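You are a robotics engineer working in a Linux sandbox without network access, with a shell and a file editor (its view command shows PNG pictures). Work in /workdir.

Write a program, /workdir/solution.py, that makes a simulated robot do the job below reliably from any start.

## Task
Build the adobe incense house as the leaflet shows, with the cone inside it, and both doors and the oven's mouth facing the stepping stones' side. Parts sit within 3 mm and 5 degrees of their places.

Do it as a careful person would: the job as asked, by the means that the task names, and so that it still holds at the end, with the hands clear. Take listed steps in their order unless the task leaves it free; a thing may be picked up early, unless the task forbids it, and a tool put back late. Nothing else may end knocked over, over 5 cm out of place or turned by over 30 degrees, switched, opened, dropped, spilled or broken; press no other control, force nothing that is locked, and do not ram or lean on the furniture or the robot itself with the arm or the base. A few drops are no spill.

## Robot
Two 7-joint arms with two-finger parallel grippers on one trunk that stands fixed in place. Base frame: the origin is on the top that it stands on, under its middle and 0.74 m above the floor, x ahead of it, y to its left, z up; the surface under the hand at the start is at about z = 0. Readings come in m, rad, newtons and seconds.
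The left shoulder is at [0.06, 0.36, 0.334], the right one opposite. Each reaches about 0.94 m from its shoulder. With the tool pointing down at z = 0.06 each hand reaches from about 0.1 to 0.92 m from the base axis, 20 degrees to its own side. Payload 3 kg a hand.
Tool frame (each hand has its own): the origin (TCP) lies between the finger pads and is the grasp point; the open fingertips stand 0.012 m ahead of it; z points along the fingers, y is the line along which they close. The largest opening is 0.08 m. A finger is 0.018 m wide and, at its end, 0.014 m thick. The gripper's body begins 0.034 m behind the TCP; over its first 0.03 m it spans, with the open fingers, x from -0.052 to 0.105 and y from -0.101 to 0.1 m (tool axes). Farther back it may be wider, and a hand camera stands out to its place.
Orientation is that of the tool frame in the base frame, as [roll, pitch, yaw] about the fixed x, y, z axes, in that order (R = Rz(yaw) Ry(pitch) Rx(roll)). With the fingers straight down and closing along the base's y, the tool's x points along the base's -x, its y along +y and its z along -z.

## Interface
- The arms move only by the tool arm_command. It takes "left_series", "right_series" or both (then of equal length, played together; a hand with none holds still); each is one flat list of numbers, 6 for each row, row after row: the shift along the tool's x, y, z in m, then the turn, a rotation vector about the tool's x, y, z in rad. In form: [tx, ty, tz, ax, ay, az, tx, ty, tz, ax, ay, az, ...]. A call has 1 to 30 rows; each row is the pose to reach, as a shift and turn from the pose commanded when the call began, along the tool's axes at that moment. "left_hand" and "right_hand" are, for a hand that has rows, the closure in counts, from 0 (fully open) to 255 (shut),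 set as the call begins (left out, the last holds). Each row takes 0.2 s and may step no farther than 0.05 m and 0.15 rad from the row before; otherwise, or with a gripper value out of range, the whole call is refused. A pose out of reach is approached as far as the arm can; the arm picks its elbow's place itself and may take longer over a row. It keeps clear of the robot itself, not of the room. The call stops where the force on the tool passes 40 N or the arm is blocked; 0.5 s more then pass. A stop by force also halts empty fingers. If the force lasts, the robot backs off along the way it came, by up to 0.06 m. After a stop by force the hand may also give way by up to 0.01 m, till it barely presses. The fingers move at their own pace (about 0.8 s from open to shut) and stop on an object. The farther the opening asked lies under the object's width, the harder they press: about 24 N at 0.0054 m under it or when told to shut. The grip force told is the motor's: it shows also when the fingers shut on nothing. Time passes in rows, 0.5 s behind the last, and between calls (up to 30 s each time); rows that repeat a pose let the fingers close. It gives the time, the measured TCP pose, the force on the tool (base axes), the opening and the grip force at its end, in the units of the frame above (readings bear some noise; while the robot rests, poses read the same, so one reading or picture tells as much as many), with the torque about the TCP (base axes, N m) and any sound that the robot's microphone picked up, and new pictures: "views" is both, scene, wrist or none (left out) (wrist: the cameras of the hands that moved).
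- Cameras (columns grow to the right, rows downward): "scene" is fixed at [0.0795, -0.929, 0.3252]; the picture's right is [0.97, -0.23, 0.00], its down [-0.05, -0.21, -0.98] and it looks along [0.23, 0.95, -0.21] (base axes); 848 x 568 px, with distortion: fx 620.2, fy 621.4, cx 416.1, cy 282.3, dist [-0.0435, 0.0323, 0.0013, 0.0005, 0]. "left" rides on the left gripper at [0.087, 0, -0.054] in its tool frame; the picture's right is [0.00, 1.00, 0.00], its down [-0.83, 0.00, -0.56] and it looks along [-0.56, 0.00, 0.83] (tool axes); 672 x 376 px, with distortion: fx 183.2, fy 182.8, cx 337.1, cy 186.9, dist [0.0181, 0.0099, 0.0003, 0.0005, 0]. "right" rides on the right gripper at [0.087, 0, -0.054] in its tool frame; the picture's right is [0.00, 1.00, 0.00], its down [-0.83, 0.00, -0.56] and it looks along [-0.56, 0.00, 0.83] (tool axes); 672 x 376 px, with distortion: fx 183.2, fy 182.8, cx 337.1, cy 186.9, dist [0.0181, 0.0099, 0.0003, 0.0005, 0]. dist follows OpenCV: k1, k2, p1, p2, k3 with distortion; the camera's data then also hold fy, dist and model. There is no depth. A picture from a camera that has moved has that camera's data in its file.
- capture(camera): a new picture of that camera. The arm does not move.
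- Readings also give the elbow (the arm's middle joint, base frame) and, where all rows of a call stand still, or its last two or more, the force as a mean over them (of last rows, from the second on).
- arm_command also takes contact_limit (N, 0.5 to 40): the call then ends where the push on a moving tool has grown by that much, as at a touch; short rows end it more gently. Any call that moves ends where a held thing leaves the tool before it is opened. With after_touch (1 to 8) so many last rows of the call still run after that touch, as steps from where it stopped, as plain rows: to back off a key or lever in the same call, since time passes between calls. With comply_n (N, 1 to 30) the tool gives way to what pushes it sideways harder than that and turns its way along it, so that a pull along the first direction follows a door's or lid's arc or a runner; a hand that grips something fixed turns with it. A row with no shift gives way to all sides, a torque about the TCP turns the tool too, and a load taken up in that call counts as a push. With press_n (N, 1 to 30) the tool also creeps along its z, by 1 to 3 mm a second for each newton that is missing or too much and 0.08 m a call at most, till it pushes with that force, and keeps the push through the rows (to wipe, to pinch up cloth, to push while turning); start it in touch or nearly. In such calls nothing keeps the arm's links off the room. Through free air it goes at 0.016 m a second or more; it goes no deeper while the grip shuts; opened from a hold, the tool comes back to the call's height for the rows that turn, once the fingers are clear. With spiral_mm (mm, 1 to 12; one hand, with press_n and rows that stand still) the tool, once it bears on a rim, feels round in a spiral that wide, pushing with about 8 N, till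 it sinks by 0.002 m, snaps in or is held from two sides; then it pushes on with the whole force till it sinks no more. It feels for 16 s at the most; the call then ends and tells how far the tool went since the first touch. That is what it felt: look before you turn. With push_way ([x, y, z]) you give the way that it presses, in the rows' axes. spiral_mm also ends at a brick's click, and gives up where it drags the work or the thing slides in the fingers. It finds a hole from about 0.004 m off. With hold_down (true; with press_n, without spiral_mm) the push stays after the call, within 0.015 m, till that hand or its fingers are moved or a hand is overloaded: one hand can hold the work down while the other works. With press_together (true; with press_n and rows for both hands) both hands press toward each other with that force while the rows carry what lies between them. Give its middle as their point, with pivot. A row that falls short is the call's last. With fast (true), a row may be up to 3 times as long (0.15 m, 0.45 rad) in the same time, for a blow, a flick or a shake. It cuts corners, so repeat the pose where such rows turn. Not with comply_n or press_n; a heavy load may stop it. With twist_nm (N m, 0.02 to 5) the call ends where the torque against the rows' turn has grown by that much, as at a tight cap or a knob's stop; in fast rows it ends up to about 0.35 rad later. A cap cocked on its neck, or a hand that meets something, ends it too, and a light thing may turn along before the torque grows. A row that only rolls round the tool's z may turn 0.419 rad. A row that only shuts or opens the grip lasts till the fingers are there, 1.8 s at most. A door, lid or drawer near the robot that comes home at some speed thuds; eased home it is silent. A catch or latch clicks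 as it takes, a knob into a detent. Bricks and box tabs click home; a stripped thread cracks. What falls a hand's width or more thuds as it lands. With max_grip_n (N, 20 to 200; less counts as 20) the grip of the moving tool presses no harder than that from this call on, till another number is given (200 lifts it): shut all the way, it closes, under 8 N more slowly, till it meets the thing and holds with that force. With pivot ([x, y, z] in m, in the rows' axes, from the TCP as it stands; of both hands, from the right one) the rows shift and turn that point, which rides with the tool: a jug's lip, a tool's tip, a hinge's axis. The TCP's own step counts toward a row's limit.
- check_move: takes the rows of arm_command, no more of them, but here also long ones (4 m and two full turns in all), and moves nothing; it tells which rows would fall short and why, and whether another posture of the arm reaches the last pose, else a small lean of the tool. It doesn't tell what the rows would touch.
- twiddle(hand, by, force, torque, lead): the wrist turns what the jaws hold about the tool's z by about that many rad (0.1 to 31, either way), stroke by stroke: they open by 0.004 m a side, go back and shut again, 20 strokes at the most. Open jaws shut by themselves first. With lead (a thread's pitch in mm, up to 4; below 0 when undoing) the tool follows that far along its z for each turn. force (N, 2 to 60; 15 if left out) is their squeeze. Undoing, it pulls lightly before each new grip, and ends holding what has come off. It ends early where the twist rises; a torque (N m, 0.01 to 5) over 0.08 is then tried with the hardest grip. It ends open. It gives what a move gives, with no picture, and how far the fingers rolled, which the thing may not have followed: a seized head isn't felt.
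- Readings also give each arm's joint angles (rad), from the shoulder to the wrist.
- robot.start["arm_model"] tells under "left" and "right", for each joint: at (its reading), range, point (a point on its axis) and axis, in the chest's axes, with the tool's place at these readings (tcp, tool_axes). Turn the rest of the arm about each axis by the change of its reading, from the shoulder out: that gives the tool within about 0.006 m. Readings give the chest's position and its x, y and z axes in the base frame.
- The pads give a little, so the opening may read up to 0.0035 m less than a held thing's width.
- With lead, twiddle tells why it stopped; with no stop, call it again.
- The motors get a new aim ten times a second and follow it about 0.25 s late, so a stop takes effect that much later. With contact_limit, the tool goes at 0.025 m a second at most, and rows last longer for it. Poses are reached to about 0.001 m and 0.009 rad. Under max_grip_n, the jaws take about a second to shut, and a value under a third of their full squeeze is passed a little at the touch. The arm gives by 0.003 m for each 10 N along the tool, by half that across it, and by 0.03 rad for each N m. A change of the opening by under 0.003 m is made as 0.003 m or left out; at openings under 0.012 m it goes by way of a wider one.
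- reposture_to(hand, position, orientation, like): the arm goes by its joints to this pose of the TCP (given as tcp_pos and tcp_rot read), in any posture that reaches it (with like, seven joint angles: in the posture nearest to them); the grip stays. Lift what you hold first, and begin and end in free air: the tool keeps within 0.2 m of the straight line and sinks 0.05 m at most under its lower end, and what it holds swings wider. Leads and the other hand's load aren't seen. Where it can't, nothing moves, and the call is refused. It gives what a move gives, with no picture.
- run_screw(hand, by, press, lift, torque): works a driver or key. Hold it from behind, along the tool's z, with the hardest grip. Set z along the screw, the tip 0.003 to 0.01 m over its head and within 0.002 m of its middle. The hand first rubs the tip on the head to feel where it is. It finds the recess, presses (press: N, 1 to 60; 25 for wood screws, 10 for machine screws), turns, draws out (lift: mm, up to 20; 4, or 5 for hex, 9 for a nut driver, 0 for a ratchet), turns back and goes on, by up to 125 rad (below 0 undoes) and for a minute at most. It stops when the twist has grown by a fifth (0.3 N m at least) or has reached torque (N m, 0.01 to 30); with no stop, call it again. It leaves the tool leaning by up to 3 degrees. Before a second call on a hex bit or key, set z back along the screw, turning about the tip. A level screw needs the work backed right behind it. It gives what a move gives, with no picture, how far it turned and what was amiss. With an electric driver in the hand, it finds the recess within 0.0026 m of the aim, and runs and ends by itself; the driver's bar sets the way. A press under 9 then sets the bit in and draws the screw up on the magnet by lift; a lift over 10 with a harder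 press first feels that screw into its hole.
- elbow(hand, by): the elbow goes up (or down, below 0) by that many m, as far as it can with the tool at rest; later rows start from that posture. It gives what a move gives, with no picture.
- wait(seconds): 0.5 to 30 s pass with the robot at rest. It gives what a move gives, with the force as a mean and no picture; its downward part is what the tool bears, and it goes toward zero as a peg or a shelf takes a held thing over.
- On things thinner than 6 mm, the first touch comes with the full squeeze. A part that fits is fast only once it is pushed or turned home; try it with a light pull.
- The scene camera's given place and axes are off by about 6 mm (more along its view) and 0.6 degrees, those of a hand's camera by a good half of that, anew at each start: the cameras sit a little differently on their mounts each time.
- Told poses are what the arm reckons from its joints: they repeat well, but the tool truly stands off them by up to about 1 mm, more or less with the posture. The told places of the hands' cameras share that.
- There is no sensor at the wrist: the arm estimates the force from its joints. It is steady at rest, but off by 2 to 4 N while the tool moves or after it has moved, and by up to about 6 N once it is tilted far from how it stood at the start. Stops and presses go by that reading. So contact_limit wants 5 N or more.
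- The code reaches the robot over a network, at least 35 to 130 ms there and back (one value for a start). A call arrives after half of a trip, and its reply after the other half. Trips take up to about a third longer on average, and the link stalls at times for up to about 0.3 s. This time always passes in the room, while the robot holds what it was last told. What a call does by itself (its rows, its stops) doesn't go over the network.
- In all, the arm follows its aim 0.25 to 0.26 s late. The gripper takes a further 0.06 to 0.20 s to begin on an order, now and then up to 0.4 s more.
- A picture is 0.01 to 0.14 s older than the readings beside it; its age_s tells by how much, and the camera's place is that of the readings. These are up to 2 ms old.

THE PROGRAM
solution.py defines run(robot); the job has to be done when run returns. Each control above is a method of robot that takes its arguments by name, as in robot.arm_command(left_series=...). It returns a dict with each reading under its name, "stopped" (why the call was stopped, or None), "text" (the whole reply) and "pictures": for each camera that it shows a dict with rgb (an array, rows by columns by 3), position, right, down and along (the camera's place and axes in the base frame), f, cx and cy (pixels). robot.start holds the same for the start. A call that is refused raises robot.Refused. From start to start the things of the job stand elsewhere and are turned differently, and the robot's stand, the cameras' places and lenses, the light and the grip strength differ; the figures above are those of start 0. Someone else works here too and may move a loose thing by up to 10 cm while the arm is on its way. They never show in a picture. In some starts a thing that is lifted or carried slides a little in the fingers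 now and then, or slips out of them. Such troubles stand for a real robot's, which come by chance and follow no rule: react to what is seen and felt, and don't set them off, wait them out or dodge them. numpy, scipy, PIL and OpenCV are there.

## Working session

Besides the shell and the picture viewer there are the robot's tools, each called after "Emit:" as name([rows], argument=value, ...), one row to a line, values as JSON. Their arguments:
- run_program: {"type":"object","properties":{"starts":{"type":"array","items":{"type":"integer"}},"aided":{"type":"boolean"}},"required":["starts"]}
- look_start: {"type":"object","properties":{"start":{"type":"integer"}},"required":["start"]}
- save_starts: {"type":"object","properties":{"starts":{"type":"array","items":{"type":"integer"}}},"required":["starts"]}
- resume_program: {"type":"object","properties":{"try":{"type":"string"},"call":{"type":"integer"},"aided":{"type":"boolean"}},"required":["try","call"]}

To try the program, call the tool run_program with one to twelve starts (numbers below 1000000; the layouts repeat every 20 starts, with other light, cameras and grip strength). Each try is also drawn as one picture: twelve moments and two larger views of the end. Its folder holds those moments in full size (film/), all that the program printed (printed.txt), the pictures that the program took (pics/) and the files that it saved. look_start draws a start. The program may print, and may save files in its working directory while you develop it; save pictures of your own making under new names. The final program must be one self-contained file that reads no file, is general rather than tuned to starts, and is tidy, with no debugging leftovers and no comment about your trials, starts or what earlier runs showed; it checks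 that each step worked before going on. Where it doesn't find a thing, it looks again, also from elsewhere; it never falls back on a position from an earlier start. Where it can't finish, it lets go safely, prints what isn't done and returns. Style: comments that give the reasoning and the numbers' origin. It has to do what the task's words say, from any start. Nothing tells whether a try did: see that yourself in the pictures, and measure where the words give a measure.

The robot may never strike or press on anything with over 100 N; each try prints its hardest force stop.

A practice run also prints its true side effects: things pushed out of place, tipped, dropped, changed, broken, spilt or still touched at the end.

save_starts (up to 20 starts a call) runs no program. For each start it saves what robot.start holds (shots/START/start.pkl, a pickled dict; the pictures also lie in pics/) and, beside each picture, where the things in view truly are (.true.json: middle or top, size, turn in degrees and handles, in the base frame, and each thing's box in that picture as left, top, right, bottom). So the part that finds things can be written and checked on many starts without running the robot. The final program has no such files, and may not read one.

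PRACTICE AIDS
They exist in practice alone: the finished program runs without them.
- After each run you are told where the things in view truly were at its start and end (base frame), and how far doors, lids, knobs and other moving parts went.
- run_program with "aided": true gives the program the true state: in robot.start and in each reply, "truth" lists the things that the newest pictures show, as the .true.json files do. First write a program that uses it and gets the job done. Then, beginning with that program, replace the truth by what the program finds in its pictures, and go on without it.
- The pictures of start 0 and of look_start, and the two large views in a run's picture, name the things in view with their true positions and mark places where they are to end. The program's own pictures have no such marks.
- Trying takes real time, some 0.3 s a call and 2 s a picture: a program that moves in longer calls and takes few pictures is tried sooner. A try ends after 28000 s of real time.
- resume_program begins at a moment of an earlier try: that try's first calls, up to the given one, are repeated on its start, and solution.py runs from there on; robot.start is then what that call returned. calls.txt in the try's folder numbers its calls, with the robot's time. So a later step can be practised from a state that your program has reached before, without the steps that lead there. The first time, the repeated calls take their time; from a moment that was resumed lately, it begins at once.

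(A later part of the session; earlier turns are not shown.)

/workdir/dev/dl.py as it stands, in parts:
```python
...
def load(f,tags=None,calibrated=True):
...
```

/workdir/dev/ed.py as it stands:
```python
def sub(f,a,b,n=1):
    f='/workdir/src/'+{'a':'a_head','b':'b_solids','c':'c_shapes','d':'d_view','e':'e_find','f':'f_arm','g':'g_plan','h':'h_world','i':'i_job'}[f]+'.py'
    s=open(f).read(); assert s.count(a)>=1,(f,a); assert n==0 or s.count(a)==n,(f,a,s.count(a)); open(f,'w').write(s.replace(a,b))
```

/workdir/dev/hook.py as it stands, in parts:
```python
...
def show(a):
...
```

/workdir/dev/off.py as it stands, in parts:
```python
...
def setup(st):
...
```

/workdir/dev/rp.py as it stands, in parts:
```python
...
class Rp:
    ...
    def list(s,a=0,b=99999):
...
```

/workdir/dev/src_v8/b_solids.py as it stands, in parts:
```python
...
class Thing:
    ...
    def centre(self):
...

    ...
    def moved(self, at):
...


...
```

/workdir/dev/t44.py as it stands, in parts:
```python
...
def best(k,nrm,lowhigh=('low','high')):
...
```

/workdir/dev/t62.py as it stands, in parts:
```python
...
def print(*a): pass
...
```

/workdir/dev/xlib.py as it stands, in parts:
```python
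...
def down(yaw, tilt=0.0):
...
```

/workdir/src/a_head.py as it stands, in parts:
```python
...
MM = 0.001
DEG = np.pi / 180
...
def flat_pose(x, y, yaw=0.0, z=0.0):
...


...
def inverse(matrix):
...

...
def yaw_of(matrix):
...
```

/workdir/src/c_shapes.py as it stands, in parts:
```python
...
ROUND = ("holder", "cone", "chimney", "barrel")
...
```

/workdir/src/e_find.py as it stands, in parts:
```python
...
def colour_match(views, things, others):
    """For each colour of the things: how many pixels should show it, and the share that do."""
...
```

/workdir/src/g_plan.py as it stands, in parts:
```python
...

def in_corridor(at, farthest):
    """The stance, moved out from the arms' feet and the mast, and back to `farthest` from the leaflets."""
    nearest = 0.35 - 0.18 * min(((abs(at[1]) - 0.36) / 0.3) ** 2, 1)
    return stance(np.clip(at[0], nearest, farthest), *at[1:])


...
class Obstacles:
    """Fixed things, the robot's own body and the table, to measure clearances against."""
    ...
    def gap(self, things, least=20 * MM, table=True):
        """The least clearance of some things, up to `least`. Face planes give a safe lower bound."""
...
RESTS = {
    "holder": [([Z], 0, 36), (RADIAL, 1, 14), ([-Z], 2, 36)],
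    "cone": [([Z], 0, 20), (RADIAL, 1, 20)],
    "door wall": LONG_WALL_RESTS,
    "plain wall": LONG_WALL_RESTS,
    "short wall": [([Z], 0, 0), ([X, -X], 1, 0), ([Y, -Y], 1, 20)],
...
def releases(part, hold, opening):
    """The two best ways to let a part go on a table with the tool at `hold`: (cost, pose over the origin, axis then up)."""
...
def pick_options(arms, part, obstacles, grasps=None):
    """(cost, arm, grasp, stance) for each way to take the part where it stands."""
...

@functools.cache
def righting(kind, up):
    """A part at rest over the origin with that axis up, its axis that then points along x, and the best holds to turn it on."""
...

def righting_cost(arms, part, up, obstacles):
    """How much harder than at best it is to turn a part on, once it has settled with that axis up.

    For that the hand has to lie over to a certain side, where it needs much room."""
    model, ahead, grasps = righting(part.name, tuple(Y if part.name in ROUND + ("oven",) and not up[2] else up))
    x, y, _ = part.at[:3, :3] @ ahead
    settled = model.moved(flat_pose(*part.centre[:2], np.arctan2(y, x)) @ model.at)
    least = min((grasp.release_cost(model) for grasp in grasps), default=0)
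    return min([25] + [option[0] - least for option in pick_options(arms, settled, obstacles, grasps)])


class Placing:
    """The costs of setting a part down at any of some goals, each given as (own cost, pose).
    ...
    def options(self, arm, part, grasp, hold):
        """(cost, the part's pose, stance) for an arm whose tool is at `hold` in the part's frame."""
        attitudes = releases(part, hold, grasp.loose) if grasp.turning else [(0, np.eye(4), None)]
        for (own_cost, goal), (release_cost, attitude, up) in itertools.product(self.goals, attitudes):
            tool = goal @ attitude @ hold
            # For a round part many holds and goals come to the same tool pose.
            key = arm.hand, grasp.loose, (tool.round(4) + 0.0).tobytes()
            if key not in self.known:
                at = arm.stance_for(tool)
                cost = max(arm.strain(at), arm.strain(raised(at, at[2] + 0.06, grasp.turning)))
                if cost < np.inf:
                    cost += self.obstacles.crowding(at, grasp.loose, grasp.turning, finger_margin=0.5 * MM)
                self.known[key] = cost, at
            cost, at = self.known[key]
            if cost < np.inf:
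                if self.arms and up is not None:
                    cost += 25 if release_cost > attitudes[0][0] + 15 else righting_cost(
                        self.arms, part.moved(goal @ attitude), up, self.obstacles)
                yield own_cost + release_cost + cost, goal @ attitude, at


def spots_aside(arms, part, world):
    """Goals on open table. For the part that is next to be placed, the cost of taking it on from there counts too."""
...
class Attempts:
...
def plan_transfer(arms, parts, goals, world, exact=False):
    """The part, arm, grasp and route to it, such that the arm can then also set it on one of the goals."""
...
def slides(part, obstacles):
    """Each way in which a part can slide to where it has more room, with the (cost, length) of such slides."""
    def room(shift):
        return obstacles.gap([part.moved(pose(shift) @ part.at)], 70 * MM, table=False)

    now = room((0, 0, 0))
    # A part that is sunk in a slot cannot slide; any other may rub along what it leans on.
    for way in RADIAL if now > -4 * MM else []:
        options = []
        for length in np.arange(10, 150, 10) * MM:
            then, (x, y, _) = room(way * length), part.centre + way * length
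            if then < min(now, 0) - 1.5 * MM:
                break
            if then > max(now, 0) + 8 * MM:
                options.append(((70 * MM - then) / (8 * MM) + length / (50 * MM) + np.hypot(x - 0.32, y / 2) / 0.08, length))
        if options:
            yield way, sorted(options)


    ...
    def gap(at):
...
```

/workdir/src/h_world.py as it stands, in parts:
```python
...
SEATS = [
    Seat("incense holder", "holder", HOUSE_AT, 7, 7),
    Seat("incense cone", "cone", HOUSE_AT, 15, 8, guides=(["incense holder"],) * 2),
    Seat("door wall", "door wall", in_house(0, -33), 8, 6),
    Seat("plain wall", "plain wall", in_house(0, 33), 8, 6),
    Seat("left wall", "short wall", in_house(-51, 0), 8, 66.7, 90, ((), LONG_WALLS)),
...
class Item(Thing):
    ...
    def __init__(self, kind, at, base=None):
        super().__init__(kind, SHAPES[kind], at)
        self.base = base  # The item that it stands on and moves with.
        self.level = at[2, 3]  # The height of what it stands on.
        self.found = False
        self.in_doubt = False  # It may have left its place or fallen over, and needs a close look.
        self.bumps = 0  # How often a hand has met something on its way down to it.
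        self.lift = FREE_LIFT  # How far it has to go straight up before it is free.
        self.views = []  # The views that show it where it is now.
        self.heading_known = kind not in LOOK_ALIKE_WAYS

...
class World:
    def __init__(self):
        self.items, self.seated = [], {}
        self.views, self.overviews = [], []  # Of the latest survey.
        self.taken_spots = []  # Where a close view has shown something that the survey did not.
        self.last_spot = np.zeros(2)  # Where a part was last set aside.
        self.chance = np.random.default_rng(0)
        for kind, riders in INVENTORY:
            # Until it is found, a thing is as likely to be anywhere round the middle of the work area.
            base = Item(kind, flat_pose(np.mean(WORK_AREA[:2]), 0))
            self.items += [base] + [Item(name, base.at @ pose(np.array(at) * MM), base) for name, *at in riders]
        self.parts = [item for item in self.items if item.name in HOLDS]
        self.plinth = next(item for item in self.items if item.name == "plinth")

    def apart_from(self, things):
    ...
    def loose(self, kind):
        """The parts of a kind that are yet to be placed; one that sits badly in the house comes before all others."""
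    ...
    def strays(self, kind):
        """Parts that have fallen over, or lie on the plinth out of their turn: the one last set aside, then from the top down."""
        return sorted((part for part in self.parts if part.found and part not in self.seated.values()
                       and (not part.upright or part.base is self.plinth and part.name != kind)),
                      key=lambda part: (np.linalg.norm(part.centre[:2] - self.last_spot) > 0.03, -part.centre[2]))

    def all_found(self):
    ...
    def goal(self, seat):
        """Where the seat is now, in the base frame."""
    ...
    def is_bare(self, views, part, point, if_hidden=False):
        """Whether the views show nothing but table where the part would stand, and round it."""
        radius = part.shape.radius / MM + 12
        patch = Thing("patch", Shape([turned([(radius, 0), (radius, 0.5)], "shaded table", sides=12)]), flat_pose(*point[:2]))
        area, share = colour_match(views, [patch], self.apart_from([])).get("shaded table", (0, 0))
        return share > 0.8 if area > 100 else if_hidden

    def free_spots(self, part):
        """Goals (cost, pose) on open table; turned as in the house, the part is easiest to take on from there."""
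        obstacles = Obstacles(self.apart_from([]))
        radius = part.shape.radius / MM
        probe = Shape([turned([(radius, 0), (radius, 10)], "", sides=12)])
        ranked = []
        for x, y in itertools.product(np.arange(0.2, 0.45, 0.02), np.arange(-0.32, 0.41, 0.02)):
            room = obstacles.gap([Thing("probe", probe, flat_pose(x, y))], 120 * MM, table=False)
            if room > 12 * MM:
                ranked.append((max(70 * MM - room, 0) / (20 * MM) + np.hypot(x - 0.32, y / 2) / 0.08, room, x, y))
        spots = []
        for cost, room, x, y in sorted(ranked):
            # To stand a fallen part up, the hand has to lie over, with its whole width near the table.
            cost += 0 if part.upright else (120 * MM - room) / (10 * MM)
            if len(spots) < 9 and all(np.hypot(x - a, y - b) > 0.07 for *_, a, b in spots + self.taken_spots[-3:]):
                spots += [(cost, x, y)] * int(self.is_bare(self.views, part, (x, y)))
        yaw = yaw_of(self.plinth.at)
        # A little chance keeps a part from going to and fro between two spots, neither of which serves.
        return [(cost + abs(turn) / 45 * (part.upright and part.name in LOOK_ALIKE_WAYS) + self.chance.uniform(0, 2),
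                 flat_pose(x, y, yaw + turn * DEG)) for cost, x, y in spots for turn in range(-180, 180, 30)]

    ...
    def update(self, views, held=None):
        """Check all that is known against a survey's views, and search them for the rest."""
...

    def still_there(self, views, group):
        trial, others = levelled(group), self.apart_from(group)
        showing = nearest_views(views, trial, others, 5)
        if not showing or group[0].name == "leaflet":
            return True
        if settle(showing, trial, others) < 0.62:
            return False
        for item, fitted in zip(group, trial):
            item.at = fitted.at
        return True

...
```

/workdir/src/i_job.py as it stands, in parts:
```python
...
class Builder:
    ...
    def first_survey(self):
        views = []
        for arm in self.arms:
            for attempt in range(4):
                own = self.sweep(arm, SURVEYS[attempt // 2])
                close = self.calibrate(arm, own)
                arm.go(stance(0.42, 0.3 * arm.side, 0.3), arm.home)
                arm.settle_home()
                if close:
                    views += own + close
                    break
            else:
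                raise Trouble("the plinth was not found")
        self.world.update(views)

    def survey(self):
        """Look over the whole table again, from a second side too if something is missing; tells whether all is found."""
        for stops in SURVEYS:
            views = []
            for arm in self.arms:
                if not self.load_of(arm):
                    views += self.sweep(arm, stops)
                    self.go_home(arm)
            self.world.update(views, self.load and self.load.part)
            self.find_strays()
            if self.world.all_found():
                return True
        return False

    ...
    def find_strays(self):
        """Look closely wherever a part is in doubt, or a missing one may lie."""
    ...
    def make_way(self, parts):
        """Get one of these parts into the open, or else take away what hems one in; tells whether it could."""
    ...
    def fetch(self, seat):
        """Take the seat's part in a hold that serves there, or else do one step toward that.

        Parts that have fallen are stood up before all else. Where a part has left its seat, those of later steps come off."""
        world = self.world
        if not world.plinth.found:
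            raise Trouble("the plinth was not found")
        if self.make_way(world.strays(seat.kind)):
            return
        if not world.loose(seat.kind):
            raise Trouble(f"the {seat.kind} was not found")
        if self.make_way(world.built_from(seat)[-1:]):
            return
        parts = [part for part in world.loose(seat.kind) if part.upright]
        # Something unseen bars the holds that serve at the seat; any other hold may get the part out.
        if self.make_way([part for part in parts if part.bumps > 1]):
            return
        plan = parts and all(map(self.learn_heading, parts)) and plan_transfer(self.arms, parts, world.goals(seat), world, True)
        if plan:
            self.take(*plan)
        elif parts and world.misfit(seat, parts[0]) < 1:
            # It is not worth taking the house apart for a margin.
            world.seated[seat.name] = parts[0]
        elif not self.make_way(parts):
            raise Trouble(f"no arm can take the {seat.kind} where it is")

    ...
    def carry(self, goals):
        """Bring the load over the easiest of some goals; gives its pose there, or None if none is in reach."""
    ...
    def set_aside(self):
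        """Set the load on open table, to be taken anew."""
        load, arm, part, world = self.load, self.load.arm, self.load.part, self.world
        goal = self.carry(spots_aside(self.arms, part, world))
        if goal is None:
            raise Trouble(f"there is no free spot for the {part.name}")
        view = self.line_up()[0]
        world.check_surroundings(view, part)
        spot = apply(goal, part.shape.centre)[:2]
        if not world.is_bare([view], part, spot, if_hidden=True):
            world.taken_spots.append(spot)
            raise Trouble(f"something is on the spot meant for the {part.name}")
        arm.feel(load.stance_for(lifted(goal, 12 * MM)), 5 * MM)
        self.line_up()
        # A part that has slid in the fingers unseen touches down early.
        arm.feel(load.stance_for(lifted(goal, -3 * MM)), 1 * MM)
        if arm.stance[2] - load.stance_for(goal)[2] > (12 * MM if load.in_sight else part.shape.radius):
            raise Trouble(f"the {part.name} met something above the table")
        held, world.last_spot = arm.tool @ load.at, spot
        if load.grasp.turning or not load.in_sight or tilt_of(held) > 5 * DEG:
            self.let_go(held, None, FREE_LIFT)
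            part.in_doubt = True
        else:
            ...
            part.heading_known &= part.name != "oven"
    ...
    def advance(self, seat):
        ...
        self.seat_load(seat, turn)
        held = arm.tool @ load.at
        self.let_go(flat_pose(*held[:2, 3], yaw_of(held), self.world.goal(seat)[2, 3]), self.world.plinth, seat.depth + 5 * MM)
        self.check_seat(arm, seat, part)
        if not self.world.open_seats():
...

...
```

```bash
cd /workdir; export OMP_NUM_THREADS=1; cat > dev/t83.py <<'E'
# offline: drop parts at random, let the planner stand them up (ideal execution)
exec(open('/workdir/dev/off.py').read())
def rest(kind,up,x,y,yaw):
    if up is None: return flat_pose(x,y,yaw)
    m,a,_=righting(kind,tuple(Y if kind in ROUND+("oven",) and not up[2] else up)); return flat_pose(x,y,yaw)@m.at
for seed in map(int,sys.argv[2:]):
    rng=np.random.default_rng(seed); arms,w=setup(seed%20)
    for s in SEATS[:3]:
        p=w.loose(s.kind)[0]; p.at=w.goal(s); p.base=w.plinth; w.seated[s.name]=p
    rack=next(i for i in w.items if i.name=='rack')
    for p in [q for q in w.parts if q.name in sys.argv[1].split(',') and q not in w.seated.values()]:
        p.base=None; p.found=False; ob=Obstacles(w.apart_from([]))
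        while True:
            c=rack.centre[:2]+rng.normal(0,.08,2); p.at=rest(p.name,Y,*c,rng.uniform(0,6.28))
            if ob.gap([p],table=False)>2*MM and 0.15<c[0]<.48 and c[1]<.45: break
        p.found=True
    print('==',seed,flush=True); n=0; t0=time.time()
    while w.strays('x') and n<16:
        n+=1
        for p in w.strays('x'):
            goals=spots_aside(arms,p,w); plan=plan_transfer(arms,[p],goals,w)
            if plan: break
        else:
            print('  STUCK',[(p.name,show(p.at)) for p in w.strays('x')]); break
        _,arm,g,way=plan
        pl=Placing(goals,Obstacles(w.apart_from([p])),arms); opts=list(pl.options(arm,p,g,g.tool))
        c,at,st=min(opts,key=lambda o:o[0]); q=p.moved(at); ups=[u for us,t,s in RESTS[p.name] for u in us]
        up=max(ups,key=lambda u:(at[:3,:3]@u)[2])
        if up[2]>0.5: p.at=flat_pose(*q.centre[:2],yaw_of(at))
        else:
            a=at[:3,:3]@(X if up[2] else Z); p.at=rest(p.name,up,*q.centre[:2],np.arctan2(a[1],a[0]))
        w.last_spot=q.centre[:2]
        print('      ->',p.name,up,f'{c:.0f}',show(st),flush=True)
    print('  steps',n,f'{time.time()-t0:.0f}s',flush=True)
E
(timeout 280 python3 dev/t83.py "plain wall,short wall" 5 2 8 > /tmp/a.txt 2>&1 & timeout 280 python3 dev/t83.py "plain wall,short wall" 3 6 15 > /tmp/b.txt 2>&1; wait); cat /tmp/a.txt /tmp/b.txt | cut -c1-170
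```

```text
== 5
  plan plain wall left cost 145.0 [474.3 287.7 14.3 -5.6 0.0 0.0] [465.2 446.1 14.3 58.0 -0.0 0.0] 6 4 0.18
      -> plain wall [ 0.0  1.0  0.0] 89 [467.3 355.1 14.3 -62.0 -0.0 0.0]
  plan short wall right cost 86.6 [230.1 384.1 15.7 143.0 15.0 0.0] [428.3 -115.6 24.6 118.0 5.0 0.0] 9 6 0.18
      -> short wall [ 0.0  1.0  0.0] 71 [428.3 -115.6 24.6 118.0 5.0 0.0]
  plan short wall right cost 80.7 [418.2 -96.6 14.3 118.0 0.0 0.0] [438.2 123.4 14.3 118.0 0.0 0.0] 6 4 0.18
      -> short wall [ 0.0  1.0  0.0] 71 [438.2 123.4 14.3 118.0 0.0 0.0]
  plan short wall right cost 80.8 [438.2 123.4 14.3 118.0 -0.0 0.0] [420.1 -96.2 14.3 88.0 0.0 0.0] 7 4 0.18
      -> short wall [ 0.0  1.0  0.0] 71 [420.1 -96.2 14.3 88.0 0.0 0.0]
  plan short wall right cost 80.6 [420.1 -96.2 14.3 88.0 0.0 0.0] [438.2 123.4 14.3 118.0 0.0 0.0] 6 4 0.18
      -> short wall [ 0.0  1.0  0.0] 71 [438.2 123.4 14.3 118.0 0.0 0.0]
  plan short wall left cost 81.0 [438.2 123.4 14.3 -62.0 0.0 -0.0] [416.7 -98.0 14.3 -32.0 -0.0 0.0] 6 4 0.18
      -> short wall [ 0.0  1.0  0.0] 71 [416.7 -98.0 14.3 -32.0 -0.0 0.0]
  plan short wall left cost 80.4 [416.6 -105.5 14.3 -122.0 -0.0 0.0] [436.6 114.5 14.3 -122.0 -0.0 0.0] 7 4 0.18
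      -> short wall [ 0.0  1.0  0.0] 71 [436.6 114.5 14.3 -122.0 -0.0 0.0]
  plan short wall right cost 81.2 [443.5 125.5 14.3 58.0 -0.0 -0.0] [425.8 -97.0 14.3 28.0 0.0 0.0] 7 4 0.18
      -> short wall [ 0.0  1.0  0.0] 71 [414.5 -96.5 14.3 148.0 0.0 0.0]
  plan short wall left cost 80.7 [418.0 -103.3 14.3 -122.0 0.0 0.0] [439.9 116.2 14.3 -92.0 0.0 -0.0] 7 4 0.18
      -> short wall [ 0.0  1.0  0.0] 71 [439.9 116.2 14.3 -92.0 0.0 -0.0]
  plan short wall left cost 80.8 [439.9 116.2 14.3 -92.0 0.0 0.0] [419.9 -103.8 14.3 -92.0 0.0 0.0] 6 4 0.18
      -> short wall [ 0.0  1.0  0.0] 71 [421.8 -103.4 14.3 -62.0 0.0 0.0]
  plan short wall left cost 80.8 [414.2 -103.0 14.3 -152.0 -0.0 -0.0] [436.5 114.5 14.3 -122.0 0.0 0.0] 7 4 0.18
      -> short wall [ 0.0  1.0  0.0] 71 [436.5 114.5 14.3 -122.0 0.0 0.0]
  plan short wall right cost 81.1 [436.5 114.5 14.3 58.0 0.0 0.0] [416.5 -105.5 14.3 58.0 -0.0 0.0] 7 4 0.18
      -> short wall [ 0.0  1.0  0.0] 71 [414.5 -96.5 14.3 -32.0 -0.0 0.0]
  plan short wall left cost 80.6 [418.0 -103.3 14.3 -122.0 -0.0 0.0] [438.0 116.7 14.3 -122.0 0.0 0.0] 7 4 0.18
      -> short wall [ 0.0  1.0  0.0] 71 [438.0 116.7 14.3 -122.0 0.0 0.0]
  plan short wall right cost 81.0 [444.8 127.8 14.3 58.0 0.0 -0.0] [420.3 -90.9 14.3 88.0 -0.0 0.0] 7 4 0.18
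      -> short wall [ 0.0  1.0  0.0] 71 [420.3 -90.9 14.3 88.0 -0.0 0.0]
  plan short wall right cost 80.8 [420.3 -90.9 14.3 88.0 -0.0 -0.0] [444.8 127.8 14.3 58.0 -0.0 0.0] 6 4 0.18
      -> short wall [ 0.0  1.0  0.0] 71 [444.8 127.8 14.3 58.0 -0.0 0.0]
== 3
  plan plain wall left cost 91.9 [440.9 222.3 16.3 -60.4 -36.0 -0.0] [309.4 373.7 69.2 -214.0 54.0 -0.0] 5 5 0.18
      -> plain wall [ 1.0  0.0  0.0] 55 [309.4 373.7 69.2 -214.0 54.0 -0.0]
  plan plain wall left cost 19.8 [314.2 401.1 104.4 -124.0 36.0 0.0] [436.6 311.7 58.8 -94.0 -54.0 0.0] 4 4 0.18
      -> plain wall [ 0.0  0.0  1.0] 13 [436.6 311.7 58.8 -94.0 -54.0 0.0]
  plan short wall right cost 77.1 [362.6 210.3 14.3 150.8 0.0 -0.0] [262.9 314.2 14.3 116.0 0.0 0.0] 8 3 0.18
      -> short wall [ 0.0  1.0  0.0] 53 [262.9 314.2 14.3 116.0 0.0 0.0]
  plan short wall left cost 30.3 [283.0 331.2 16.2 26.0 -45.0 -0.0] [331.1 219.2 59.0 -184.0 45.0 -0.0] 5 6 0.18
      -> short wall [ 0.0  0.0  1.0] 18 [331.1 219.2 59.0 -184.0 45.0 -0.0]
  plan short wall right cost 79.0 [311.6 -17.7 14.3 193.0 0.0 -0.0] [305.8 369.6 14.3 146.0 -0.0 0.0] 6 5 0.18
      -> short wall [ 0.0  1.0  0.0] 67 [305.8 369.6 14.3 146.0 -0.0 0.0]
  plan short wall right cost 84.4 [316.3 354.6 14.3 56.0 0.0 0.0] [226.5 279.5 14.3 176.0 -0.0 -0.0] 9 4 0.18
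      -> short wall [ 0.0  1.0  0.0] 71 [226.5 279.5 14.3 176.0 -0.0 -0.0]
  plan short wall right cost 83.5 [216.1 280.2 15.7 176.0 15.0 0.0] [322.1 403.2 15.7 56.0 15.0 -0.0] 8 4 0.18
      -> short wall [ 0.0  1.0  0.0] 64 [345.1 322.5 19.1 26.0 5.0 -0.0]
  plan short wall left cost 34.2 [328.8 343.0 16.2 116.0 -45.0 -0.0] [250.0 404.9 59.0 -154.0 45.0 0.0] 4 7 0.18
      -> short wall [ 0.0  0.0  1.0] 16 [250.0 404.9 59.0 -154.0 45.0 0.0]
  steps 8 113s
== 6
  plan plain wall left cost 97.1 [465.5 370.2 16.3 -137.2 -36.0 -0.0] [299.2 -228.7 69.2 -86.0 54.0 0.0] 4 7 0.18
      -> plain wall [ 1.0  0.0  0.0] 57 [309.4 -153.6 69.2 -146.0 54.0 0.0]
  plan plain wall left cost 24.4 [285.8 -138.9 104.4 -56.0 36.0 0.0] [267.1 359.9 58.8 -56.0 -54.0 0.0] 7 6 0.25
      -> plain wall [ 0.0  0.0  1.0] 20 [267.1 359.9 58.8 -56.0 -54.0 0.0]
  plan short wall left cost 78.9 [364.3 383.7 15.7 -14.2 -15.0 0.0] [291.7 -160.6 19.8 4.0 -5.0 -0.0] 5 6 0.18
      -> short wall [ 0.0  1.0  0.0] 54 [304.6 -166.9 19.8 -236.0 -5.0 -0.0]
  plan short wall right cost 33.9 [314.3 -181.2 16.2 -56.0 -45.0 -0.0] [210.0 -64.9 59.0 154.0 45.0 0.0] 6 6 0.18
      -> short wall [ 0.0  0.0  1.0] 21 [210.0 -64.9 59.0 154.0 45.0 0.0]
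  plan short wall right cost 78.8 [253.8 202.8 14.3 76.4 0.0 -0.0] [302.9 -154.2 14.3 64.0 0.0 0.0] 8 5 0.18
      -> short wall [ 0.0  1.0  0.0] 56 [296.4 -154.6 14.3 124.0 0.0 0.0]
  plan short wall left cost 31.4 [321.2 -145.7 16.2 34.0 -45.0 -0.0] [319.2 -248.9 59.0 -86.0 45.0 0.0] 7 5 0.18
      -> short wall [ 0.0  0.0  1.0] 18 [319.2 -248.9 59.0 -86.0 45.0 0.0]
  steps 6 157s
== 15
  plan short wall left cost 84.6 [369.2 358.6 15.7 14.2 -15.0 0.0] [371.6 -72.2 23.2 -223.0 -5.0 0.0] 5 6 0.18
      -> short wall [ 0.0  1.0  0.0] 71 [371.6 -72.2 23.2 -223.0 -5.0 0.0]
```

```bash
cd /workdir; export OMP_NUM_THREADS=1; python3 - <<'E'
exec(open('/workdir/dev/ed.py').read())
sub('h','''        """Parts that have fallen over, or lie on the plinth out of their turn: the one last set aside, then from the top down."""
        return sorted((part for part in self.parts if part.found and part not in self.seated.values()
                       and (not part.upright or part.base is self.plinth and part.name != kind)),
                      key=lambda part: (np.linalg.norm(part.centre[:2] - self.last_spot) > 0.03, -part.centre[2]))
''','''        """Parts that have fallen over, or lie on the plinth out of their turn."""
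        return [part for part in self.parts if part.found and part not in self.seated.values()
                and (not part.upright or part.base is self.plinth and part.name != kind)]
''')
sub('h','''        self.last_spot = np.zeros(2)  # Where a part was last set aside.
''','')
sub('i','''        held, world.last_spot = arm.tool @ load.at, spot
''','''        held = arm.tool @ load.at
        part.moves += 1
''')
sub('h','''        self.bumps = 0 ''','''        self.moves = 0  # How often it has been set aside.
        self.bumps = 0 ''')
sub('g','''@functools.cache
def righting(kind, up):''','''HOPELESS = 25


@functools.cache
def righting(kind, up):''')
sub('g','''    model, ahead, grasps = righting(part.name, tuple(Y if part.name in ROUND + ("oven",) and not up[2] else up))
''','''    model, ahead, grasps = righting(part.name, model_up(part, up))
''')
sub('g','''def righting_cost(''','''def model_up(part, up):
    return tuple(Y if part.name in ROUND + ("oven",) and not up[2] else up)


def righting_cost(''')
sub('g','''    return min([25] + [option[0] - least for option in pick_options(arms, settled, obstacles, grasps)])
''','''    return min([HOPELESS] + [option[0] - least for option in pick_options(arms, settled, obstacles, grasps)])


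def righting_spots(arms, part, up, world):
    """Goals from which a part that lies with that axis up can be turned on; on a crowded table there are few."""
    model, obstacles, found = righting(part.name, model_up(part, up))[0], Obstacles(world.apart_from([part])), []
    for x, y in sorted(itertools.product(np.arange(0.17, 0.51, 0.03), np.arange(-0.29, 0.47, 0.03)), key=off_middle):
        if len(found) < 8 and not world.is_taken((x, y)):
            trials = [model.moved(flat_pose(x, y, yaw) @ model.at) for yaw in np.arange(0, 360, 30) * DEG]
            costs = [righting_cost(arms, trial, up, obstacles) if obstacles.gap([trial], table=False) > 12 * MM else HOPELESS
                     for trial in trials]
            if min(costs) < 0.7 * HOPELESS and world.is_bare(world.views, part, (x, y)):
                found.append((x, y, np.argmin(costs) * 30 * DEG))
    # The hand may hold the part in any of four ways round.
    return [(off_middle((x, y)) + world.chance.uniform(0, 2), flat_pose(x, y, yaw + turn * np.pi / 2))
            for x, y, yaw in found for turn in range(4)]


def righting_order(arms, parts, world):
    """First the parts that can be turned where they lie; the others take turns, from the top of a heap down."""
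    def stuck(part):
        lying = [up for ups, turns_left, _ in RESTS[part.name] for up in ups if turns_left and part.at[2, :3] @ up > 0.98]
        return not lying or righting_cost(arms, part, lying[0], Obstacles(world.apart_from([part]))) == HOPELESS

    return sorted(parts, key=lambda part: (stuck(part), part.moves, -part.centre[2]))
''')
sub('g','cost += 25 if release_cost > attitudes[0][0] + 15 else righting_cost(','cost += HOPELESS if release_cost > attitudes[0][0] + 15 else righting_cost(')
sub('g','''def in_corridor(at, farthest):''','''def off_middle(point):
    """A cost of lying far from where both arms reach best."""
    return np.hypot(point[0] - 0.32, point[1] / 2) / 0.08


def in_corridor(at, farthest):''')
sub('g','length / (50 * MM) + np.hypot(x - 0.32, y / 2) / 0.08, length))','length / (50 * MM) + off_middle(part.centre + way * length), length))')
sub('g','''            then, (x, y, _) = room(way * length), part.centre + way * length
''','''            then = room(way * length)
''')
sub('h','np.hypot(x - 0.32, y / 2) / 0.08, room','off_middle((x, y)), room')
sub('h','''if len(spots) < 9 and all(np.hypot(x - a, y - b) > 0.07 for *_, a, b in spots + self.taken_spots[-3:]):''',
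'''if len(spots) < 9 and all(np.hypot(x - a, y - b) > 0.07 for _, a, b in spots) and not self.is_taken((x, y)):''')
sub('h','''    def free_spots(self, part):''','''    def is_taken(self, point):
        return any(np.linalg.norm(spot - point) < 0.07 for spot in self.taken_spots[-3:])

    def free_spots(self, part):''')
sub('i','''        if self.make_way(world.strays(seat.kind)):''','''        if self.make_way(righting_order(self.arms, world.strays(seat.kind), world)):''')
sub('i','''        goal = self.carry(spots_aside(self.arms, part, world))
''','''        goals = spots_aside(self.arms, part, world)
        for _, _, up in releases(part, inverse(load.at), load.grasp.loose)[:1] if load.grasp.turning else []:
            goals += [] if up is None else righting_spots(self.arms, part, up, world)
        goal = self.carry(goals)
''')
s=open('dev/t83.py').read()
s=s.replace("for p in w.strays('x'):\n            goals","for p in righting_order(arms,w.strays('x'),w):\n            goals").replace("        w.last_spot=q.centre[:2]\n","        p.moves+=1\n")
s=s.replace("        pl=Placing(","        t1=time.time(); up=releases(p,g.tool,g.loose)[0][2]; more=[] if up is None else righting_spots(arms,p,up,w); goals+=more\n        pl=Placing(").replace("show(st),flush","show(st),len(more)//4,f'{time.time()-t1:.0f}s',flush")
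open('dev/t83.py','w').write(s)
E
(timeout 200 python3 dev/t83.py "plain wall,short wall" 5 8 > /tmp/a.txt 2>&1 & timeout 200 python3 dev/t83.py "plain wall,short wall" 15 2 > /tmp/b.txt 2>&1; wait); cat /tmp/a.txt /tmp/b.txt | cut -c1-170
```

```text
== 5
  plan plain wall left cost 145.0 [474.3 287.7 14.3 -5.6 0.0 0.0] [465.2 446.1 14.3 58.0 -0.0 0.0] 6 4 0.18
      -> plain wall [ 0.0  1.0  0.0] 75 [446.4 113.0 14.3 -120.0 -0.0 0.0] 8 3s
  plan plain wall left cost 91.8 [462.6 147.0 16.2 -120.0 -45.0 0.0] [439.6 388.8 71.0 88.0 45.0 0.0] 6 6 0.18
      -> plain wall [-1.0 -0.0 -0.0] 41 [340.3 -134.4 71.0 -30.0 45.0 0.0] 8 10s
  plan plain wall left cost 22.4 [362.7 -118.0 104.4 -120.0 36.0 0.0] [438.3 351.6 58.8 -92.0 -54.0 0.0] 7 5 0.18
      -> plain wall [ 0.0  0.0  1.0] 17 [438.3 351.6 58.8 -92.0 -54.0 0.0] 0 0s
  plan short wall right cost 86.8 [230.1 384.1 15.7 143.0 15.0 0.0] [424.4 111.7 24.6 28.0 5.0 0.0] 9 5 0.18
      -> short wall [ 0.0  1.0  0.0] 47 [454.7 151.2 24.6 30.0 5.0 0.0] 8 3s
  plan short wall left cost 32.2 [447.8 147.2 16.2 -150.0 -45.0 -0.0] [425.9 -90.5 59.0 -122.0 45.0 -0.0] 6 4 0.18
      -> short wall [ 0.0  0.0  1.0] 20 [425.9 -90.5 59.0 -122.0 45.0 -0.0] 0 0s
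  plan short wall right cost 84.8 [201.3 269.9 15.7 181.1 15.0 -0.0] [433.9 110.3 23.2 58.0 5.0 -0.0] 8 4 0.18
      -> short wall [ 0.0  1.0  0.0] 48 [181.4 160.0 23.2 180.0 5.0 -0.0] 8 3s
  plan short wall right cost 80.4 [169.9 166.5 14.3 90.0 0.0 0.0] [436.9 125.7 14.3 118.0 -0.0 0.0] 8 4 0.18
      -> short wall [ 0.0  1.0  0.0] 47 [169.9 166.5 14.3 90.0 -0.0 0.0] 8 3s
  plan short wall right cost 80.8 [169.9 153.5 14.3 90.0 0.0 0.0] [436.5 114.5 14.3 58.0 -0.0 0.0] 8 4 0.18
      -> short wall [ 0.0  1.0  0.0] 46 [169.9 153.5 14.3 90.0 -0.0 0.0] 8 3s
  plan short wall right cost 80.9 [169.9 153.5 14.3 90.0 0.0 0.0] [436.5 114.5 14.3 58.0 -0.0 0.0] 8 4 0.18
      -> short wall [ 0.0  1.0  0.0] 47 [169.9 153.5 14.3 90.0 -0.0 0.0] 8 3s
  plan short wall right cost 80.6 [169.9 153.5 14.3 90.0 0.0 0.0] [439.7 113.5 14.3 88.0 -0.0 0.0] 8 4 0.18
      -> short wall [ 0.0  1.0  0.0] 48 [169.9 153.5 14.3 90.0 -0.0 0.0] 8 3s
  plan short wall right cost 80.7 [169.9 166.5 14.3 90.0 0.0 0.0] [436.9 125.7 14.3 118.0 -0.0 0.0] 8 4 0.18
      -> short wall [ 0.0  1.0  0.0] 47 [169.9 166.5 14.3 90.0 -0.0 0.0] 8 3s
  plan short wall right cost 80.8 [169.9 153.5 14.3 90.0 0.0 0.0] [436.5 114.5 14.3 58.0 -0.0 0.0] 8 4 0.18
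      -> short wall [ 0.0  1.0  0.0] 46 [169.9 153.5 14.3 90.0 -0.0 0.0] 8 3s
== 15
  plan short wall left cost 84.6 [369.2 358.6 15.7 14.2 -15.0 0.0] [371.6 -72.2 23.2 -223.0 -5.0 0.0] 5 6 0.18
      -> short wall [ 0.0  1.0  0.0] 51 [350.0 471.4 23.2 90.0 -5.0 0.0] 8 3s
  plan short wall left cost 35.9 [350.0 434.4 16.2 -90.0 -45.0 -0.0] [429.1 -257.5 59.0 -13.0 45.0 0.0] 5 7 0.18
      -> short wall [ 0.0  0.0  1.0] 23 [429.1 -257.5 59.0 -13.0 45.0 0.0] 0 0s
  plan short wall right cost 85.1 [212.4 329.2 15.7 164.2 15.0 0.0] [383.0 -80.7 20.9 -13.0 5.0 0.0] 9 5 0.18
      -> short wall [ 0.0  1.0  0.0] 51 [228.9 400.6 15.7 150.0 15.0 0.0] 8 3s
  plan short wall left cost 62.7 [252.2 387.2 16.2 -30.0 -45.0 -0.0] [357.7 -86.8 26.1 -163.0 -35.0 -0.0] 5 6 0.18
      -> short wall [ 0.0  1.0  0.0] 75 [357.7 -86.8 26.1 -163.0 -35.0 -0.0] 0 0s
  plan plain wall left cost 146.3 [480.3 381.1 14.3 30.3 -0.0 0.0] [297.4 391.4 14.3 -13.0 0.0 0.0] 5 4 0.18
      -> plain wall [ 0.0  1.0  0.0] 76 [413.2 389.2 14.3 30.0 0.0 0.0] 8 4s
  plan plain wall left cost 123.7 [386.6 358.5 16.3 -60.0 -36.0 -0.0] [252.6 383.8 16.3 17.0 -36.0 0.0] 6 4 0.18
      -> plain wall [ 0.0  1.0  0.0] 108 [252.6 383.8 16.3 17.0 -36.0 0.0] 8 11s
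  plan plain wall left cost 91.3 [285.1 390.6 16.3 17.0 -36.0 -0.0] [434.5 389.6 102.2 47.0 54.0 -0.0] 5 3 0.18
      -> plain wall [ 1.0  0.0  0.0] 43 [353.0 -8.7 102.2 -120.0 54.0 -0.0] 8 2s
  plan plain wall right cost 26.0 [325.4 -5.8 108.5 -30.0 36.0 0.0] [404.2 361.6 61.7 227.0 -54.0 -0.0] 7 6 0.25
      -> plain wall [ 0.0  0.0  1.0] 17 [404.2 361.6 61.7 227.0 -54.0 -0.0] 0 0s
  plan short wall right cost 79.9 [371.2 -82.7 14.3 17.0 0.0 0.0] [253.8 393.3 14.3 47.0 0.0 0.0] 6 6 0.18
      -> short wall [ 0.0  1.0  0.0] 53 [237.9 395.4 14.3 150.0 0.0 0.0] 8 2s
  plan short wall left cost 61.7 [252.2 387.2 16.2 -30.0 -45.0 -0.0] [357.3 -74.8 26.1 -193.0 -35.0 0.0] 5 6 0.18
      -> short wall [ 0.0  1.0  0.0] 74 [357.3 -74.8 26.1 -193.0 -35.0 0.0] 0 0s
  plan short wall right cost 79.8 [371.1 -77.9 14.3 -13.0 0.0 0.0] [253.8 393.3 14.3 47.0 0.0 0.0] 6 6 0.18
      -> short wall [ 0.0  1.0  0.0] 53 [237.9 395.4 14.3 150.0 0.0 0.0] 8 2s
  plan short wall left cost 62.1 [252.2 387.2 16.2 -30.0 -45.0 -0.0] [357.3 -74.8 26.1 -193.0 -35.0 -0.0] 5 6 0.18
      -> short wall [ 0.0  1.0  0.0] 74 [357.3 -74.8 26.1 -193.0 -35.0 -0.0] 0 0s
  plan short wall right cost 80.5 [350.6 -73.2 14.3 -13.0 0.0 0.0] [282.1 379.4 14.3 137.0 0.0 -0.0] 6 6 0.18
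      -> short wall [ 0.0  1.0  0.0] 50 [256.1 384.9 14.3 150.0 0.0 -0.0] 8 2s
  plan short wall left cost 61.2 [252.2 387.2 16.2 -30.0 -45.0 -0.0] [357.7 -86.8 26.1 -163.0 -35.0 0.0] 5 6 0.18
      -> short wall [ 0.0  1.0  0.0] 73 [357.7 -86.8 26.1 -163.0 -35.0 0.0] 0 0s
  plan short wall right cost 79.4 [371.2 -82.7 14.3 17.0 0.0 0.0] [253.8 393.3 14.3 47.0 0.0 0.0] 6 6 0.18
      -> short wall [ 0.0  1.0  0.0] 54 [237.9 395.4 14.3 150.0 0.0 0.0] 8 2s
  plan short wall left cost 62.2 [252.2 387.2 16.2 -30.0 -45.0 -0.0] [357.3 -74.8 26.1 -193.0 -35.0 0.0] 5 6 0.18
      -> short wall [ 0.0  1.0  0.0] 74 [357.3 -74.8 26.1 -193.0 -35.0 0.0] 0 0s
  steps 16 149s
== 2
  plan plain wall right cost 80.7 [213.4 146.5 16.3 -17.4 -36.0 -0.0] [356.6 328.8 102.2 58.0 54.0 -0.0] 7 3 0.18
      -> plain wall [ 1.0  0.0  0.0] 45 [323.0 -38.7 102.2 240.0 54.0 -0.0] 8 2s
```

```bash
cd /workdir; export OMP_NUM_THREADS=1; python3 - <<'E'
exec(open('/workdir/dev/ed.py').read())
sub('h','''        self.moves = 0  # How often it has been set aside.
''','''        self.spots = []  # Where it has been set aside.
''')
sub('i','''        part.moves += 1
''','''        part.spots.append(spot)
''')
sub('g','(stuck(part), part.moves,','(stuck(part), len(part.spots),')
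sub('g','''                        self.arms, part.moved(goal @ attitude), up, self.obstacles)
''','''                        self.arms, part.moved(goal @ attitude), up, self.obstacles)
                    # A spot where it has lain before has not served.
                    cost += 10 * sum(np.linalg.norm(spot - goal[:2, 3]) < 0.05 for spot in part.spots)
''')
sub('h','''        obstacles = Obstacles(self.apart_from([]))
        radius = part''','''        obstacles = Obstacles(self.apart_from([] if part.upright else [part]))
        radius = part''')
sub('h','''if len(spots) < 9 and all(np.hypot(x - a, y - b) > 0.07 for _, a, b in spots) and not self.is_taken((x, y)):''',
'''if len(spots) < count and all(np.hypot(x - a, y - b) > apart for _, a, b in spots) and not self.is_taken((x, y)):''')
sub('h','''        spots = []
        for cost, room''','''        spots, (count, apart) = [], (9, 0.07) if part.upright else (16, 0.05)
        for cost, room''')
sub('h','''        area, share = colour_match(views, [patch], self.apart_from([])).get''','''        known = self.apart_from([]) + self.surveyed * (views is self.views)
        area, share = colour_match(views, [patch], known).get''')
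sub('h','''        self.views, self.overviews = [], []  # Of the latest survey.
''','''        self.views, self.overviews = [], []  # Of the latest survey.
        self.surveyed = []  # The parts as they lay then.
''')
sub('h','''    def still_there(self, views, group):''','''    def note_survey(self):
        self.surveyed = [part.moved(part.at) for part in self.parts if part.found]

    def still_there(self, views, group):''')
sub('i','''        self.world.update(views)
''','''        self.world.update(views)
        self.world.note_survey()
''')
sub('i','''            self.find_strays()
            if self.world.all_found():''','''            self.find_strays()
            self.world.note_survey()
            if self.world.all_found():''')
s=open('dev/t83.py').read()
s=s.replace("p.moves+=1","p.spots.append(q.centre[:2])")
open('dev/t83.py','w').write(s)
E
grep -n "def moved" -A4 src/b_solids.py
(timeout 230 python3 dev/t83.py "plain wall,short wall" 5 8 12 > /tmp/a.txt 2>&1 & timeout 230 python3 dev/t83.py "plain wall,short wall" 15 2 10 > /tmp/b.txt 2>&1; wait); cat /tmp/a.txt /tmp/b.txt | cut -c1-170
```

```text
124:    def moved(self, at):
125-        return Thing(self.name, self.shape, at)
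126-
127-
128-def cast(things, eye, rays):
== 5
  plan plain wall left cost 140.7 [474.3 287.7 14.3 -5.6 0.0 0.0] [465.2 446.1 14.3 58.0 -0.0 0.0] 6 4 0.18
      -> plain wall [ 0.0  1.0  0.0] 74 [446.4 113.0 14.3 -120.0 -0.0 0.0] 8 4s
  plan plain wall left cost 92.0 [462.6 147.0 16.2 -120.0 -45.0 0.0] [439.6 388.8 71.0 88.0 45.0 0.0] 6 6 0.18
      -> plain wall [-1.0 -0.0 -0.0] 40 [331.2 159.9 71.0 -180.0 45.0 0.0] 8 10s
  plan plain wall right cost 24.3 [320.0 134.6 104.4 90.0 36.0 0.0] [414.3 358.9 58.8 238.0 -54.0 0.0] 7 4 0.18
      -> plain wall [ 0.0  0.0  1.0] 19 [414.3 358.9 58.8 238.0 -54.0 0.0] 0 0s
  plan short wall right cost 86.5 [230.1 384.1 15.7 143.0 15.0 0.0] [430.7 105.1 24.6 58.0 5.0 0.0] 9 5 0.18
      -> short wall [ 0.0  1.0  0.0] 48 [454.7 151.2 24.6 30.0 5.0 0.0] 8 5s
  plan short wall left cost 30.4 [447.8 147.2 16.2 -150.0 -45.0 -0.0] [445.9 129.5 59.0 -122.0 45.0 -0.0] 6 4 0.18
      -> short wall [ 0.0  0.0  1.0] 18 [445.9 129.5 59.0 -122.0 45.0 -0.0] 0 0s
  plan short wall right cost 84.7 [201.3 269.9 15.7 181.1 15.0 -0.0] [430.1 -94.6 23.2 208.0 5.0 -0.0] 8 5 0.18
      -> short wall [ 0.0  1.0  0.0] 48 [181.4 160.0 23.2 180.0 5.0 -0.0] 8 4s
  plan short wall right cost 81.2 [169.9 166.5 14.3 90.0 0.0 0.0] [416.9 -94.3 14.3 118.0 -0.0 0.0] 8 5 0.18
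      -> short wall [ 0.0  1.0  0.0] 56 [169.9 166.5 14.3 90.0 -0.0 0.0] 8 3s
  plan short wall right cost 81.1 [169.9 166.5 14.3 90.0 0.0 0.0] [416.9 -94.3 14.3 118.0 -0.0 0.0] 8 5 0.18
      -> short wall [ 0.0  1.0  0.0] 61 [175.7 66.8 14.3 -30.0 -0.0 0.0] 8 3s
  plan short wall right cost 82.7 [158.1 49.3 14.3 60.0 0.0 -0.0] [396.2 -99.2 14.3 -2.0 -0.0 -0.0] 7 4 0.18
      -> short wall [ 0.0  1.0  0.0] 60 [449.3 -91.9 14.3 30.0 -0.0 -0.0] 8 4s
  plan short wall right cost 81.9 [449.3 -91.9 14.3 30.0 -0.0 -0.0] [396.2 -99.2 14.3 -2.0 -0.0 -0.0] 6 3 0.18
      -> short wall [ 0.0  1.0  0.0] 60 [170.0 196.2 14.3 90.0 -0.0 -0.0] 8 3s
  plan short wall right cost 82.0 [170.0 196.2 14.3 90.0 0.0 -0.0] [431.2 -121.1 14.3 118.0 -0.0 0.0] 8 5 0.18
      -> short wall [ 0.0  1.0  0.0] 66 [193.8 160.0 14.3 180.0 -0.0 0.0] 8 3s
  plan short wall right cost 81.2 [169.9 153.5 14.3 90.0 0.0 0.0] [416.5 -105.5 14.3 58.0 -0.0 0.0] 8 5 0.18
      -> short wall [ 0.0  1.0  0.0] 58 [166.7 64.4 14.3 60.0 -0.0 0.0] 8 3s
== 15
  plan short wall left cost 84.6 [369.2 358.6 15.7 14.2 -15.0 0.0] [371.6 -72.2 23.2 -223.0 -5.0 0.0] 5 6 0.18
      -> short wall [ 0.0  1.0  0.0] 51 [355.7 439.9 23.2 60.0 -5.0 0.0] 8 4s
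  plan short wall left cost 39.9 [337.2 407.8 16.2 -120.0 -45.0 -0.0] [429.1 -257.5 59.0 -13.0 45.0 -0.0] 5 7 0.18
      -> short wall [ 0.0  0.0  1.0] 22 [429.1 -257.5 59.0 -13.0 45.0 -0.0] 0 0s
  plan plain wall left cost 137.3 [457.0 344.9 14.3 -59.7 -0.0 -0.0] [445.7 381.3 14.3 -73.0 0.0 -0.0] 5 3 0.18
      -> plain wall [ 0.0  1.0  0.0] 78 [389.7 353.1 14.3 -60.0 0.0 -0.0] 8 5s
  plan plain wall left cost 96.9 [386.6 358.5 16.3 -60.0 -36.0 -0.0] [431.7 347.7 69.2 -43.0 54.0 -0.0] 6 4 0.18
      -> plain wall [ 1.0  0.0  0.0] 46 [349.9 -98.7 69.2 -90.0 54.0 -0.0] 8 10s
  plan plain wall left cost 24.8 [324.6 -110.0 104.4 0.0 36.0 0.0] [334.2 353.7 58.8 -73.0 -54.0 0.0] 7 5 0.18
      -> plain wall [ 0.0  0.0  1.0] 19 [334.2 353.7 58.8 -73.0 -54.0 0.0] 0 0s
  plan short wall right cost 85.5 [212.4 329.2 15.7 164.2 15.0 0.0] [382.9 -79.1 20.9 17.0 5.0 0.0] 9 5 0.18
      -> short wall [ 0.0  1.0  0.0] 71 [382.9 -79.1 20.9 17.0 5.0 0.0] 3 3s
  plan short wall left cost 76.4 [390.4 -76.8 14.3 17.0 0.0 0.0] [447.9 392.6 14.3 -43.0 0.0 0.0] 7 6 0.18
      -> short wall [ 0.0  1.0  0.0] 52 [509.4 405.4 14.3 30.0 0.0 0.0] 3 3s
  plan short wall right cost 64.3 [477.8 387.2 16.2 210.0 -45.0 -0.0] [357.3 -74.8 26.1 167.0 -35.0 0.0] 9 6 0.18
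      -> short wall [ 0.0  1.0  0.0] 83 [357.3 -74.8 26.1 167.0 -35.0 0.0] 0 0s
  plan short wall left cost 76.2 [390.6 -82.4 14.3 -13.0 0.0 0.0] [442.4 410.6 14.3 77.0 0.0 0.0] 7 6 0.18
      -> short wall [ 0.0  1.0  0.0] 63 [509.4 405.4 14.3 30.0 0.0 -0.0] 3 3s
  plan short wall right cost 65.3 [477.8 387.2 16.2 210.0 -45.0 -0.0] [357.3 -74.8 26.1 167.0 -35.0 0.0] 9 6 0.18
      -> short wall [ 0.0  1.0  0.0] 95 [357.3 -74.8 26.1 167.0 -35.0 0.0] 0 0s
  plan short wall left cost 76.2 [383.8 -80.9 14.3 -13.0 0.0 0.0] [437.4 397.2 14.3 -133.0 0.0 -0.0] 7 6 0.18
      -> short wall [ 0.0  1.0  0.0] 66 [437.4 397.2 14.3 -133.0 0.0 -0.0] 3 2s
  plan short wall left cost 75.2 [444.8 395.6 14.3 -43.0 -0.0 0.0] [444.8 395.6 14.3 -43.0 -0.0 0.0] 5 2 0.18
      -> short wall [ 0.0  1.0  0.0] 69 [444.8 335.6 14.3 -43.0 -0.0 0.0] 3 4s
  plan short wall left cost 75.1 [444.8 335.6 14.3 -43.0 -0.0 0.0] [444.8 395.6 14.3 -43.0 -0.0 0.0] 5 3 0.18
      -> short wall [ 0.0  1.0  0.0] 75 [444.8 395.6 14.3 -43.0 -0.0 0.0] 3 3s
  plan short wall left cost 75.8 [437.4 397.2 14.3 -133.0 -0.0 0.0] [436.3 398.9 14.3 -163.0 0.0 0.0] 5 3 0.18
      -> short wall [ 0.0  1.0  0.0] 71 [503.3 401.9 14.3 30.0 0.0 0.0] 3 4s
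  plan short wall right cost 65.5 [477.8 387.2 16.2 210.0 -45.0 -0.0] [357.3 -74.8 26.1 167.0 -35.0 0.0] 9 6 0.18
      -> short wall [ 0.0  1.0  0.0] 105 [357.3 -74.8 26.1 167.0 -35.0 0.0] 0 0s
  plan short wall left cost 76.0 [390.6 -82.4 14.3 -13.0 0.0 0.0] [450.6 397.6 14.3 -13.0 0.0 -0.0] 7 6 0.18
      -> short wall [ 0.0  1.0  0.0] 79 [447.9 332.6 14.3 -43.0 0.0 -0.0] 3 3s
  steps 16 187s
== 2
  plan plain wall right cost 81.4 [213.4 146.5 16.3 -17.4 -36.0 -0.0] [382.7 328.6 102.2 88.0 54.0 -0.0] 7 4 0.19
      -> plain wall [ 1.0  0.0  0.0] 45 [316.9 -128.7 102.2 270.0 54.0 -0.0] 8 3s
```

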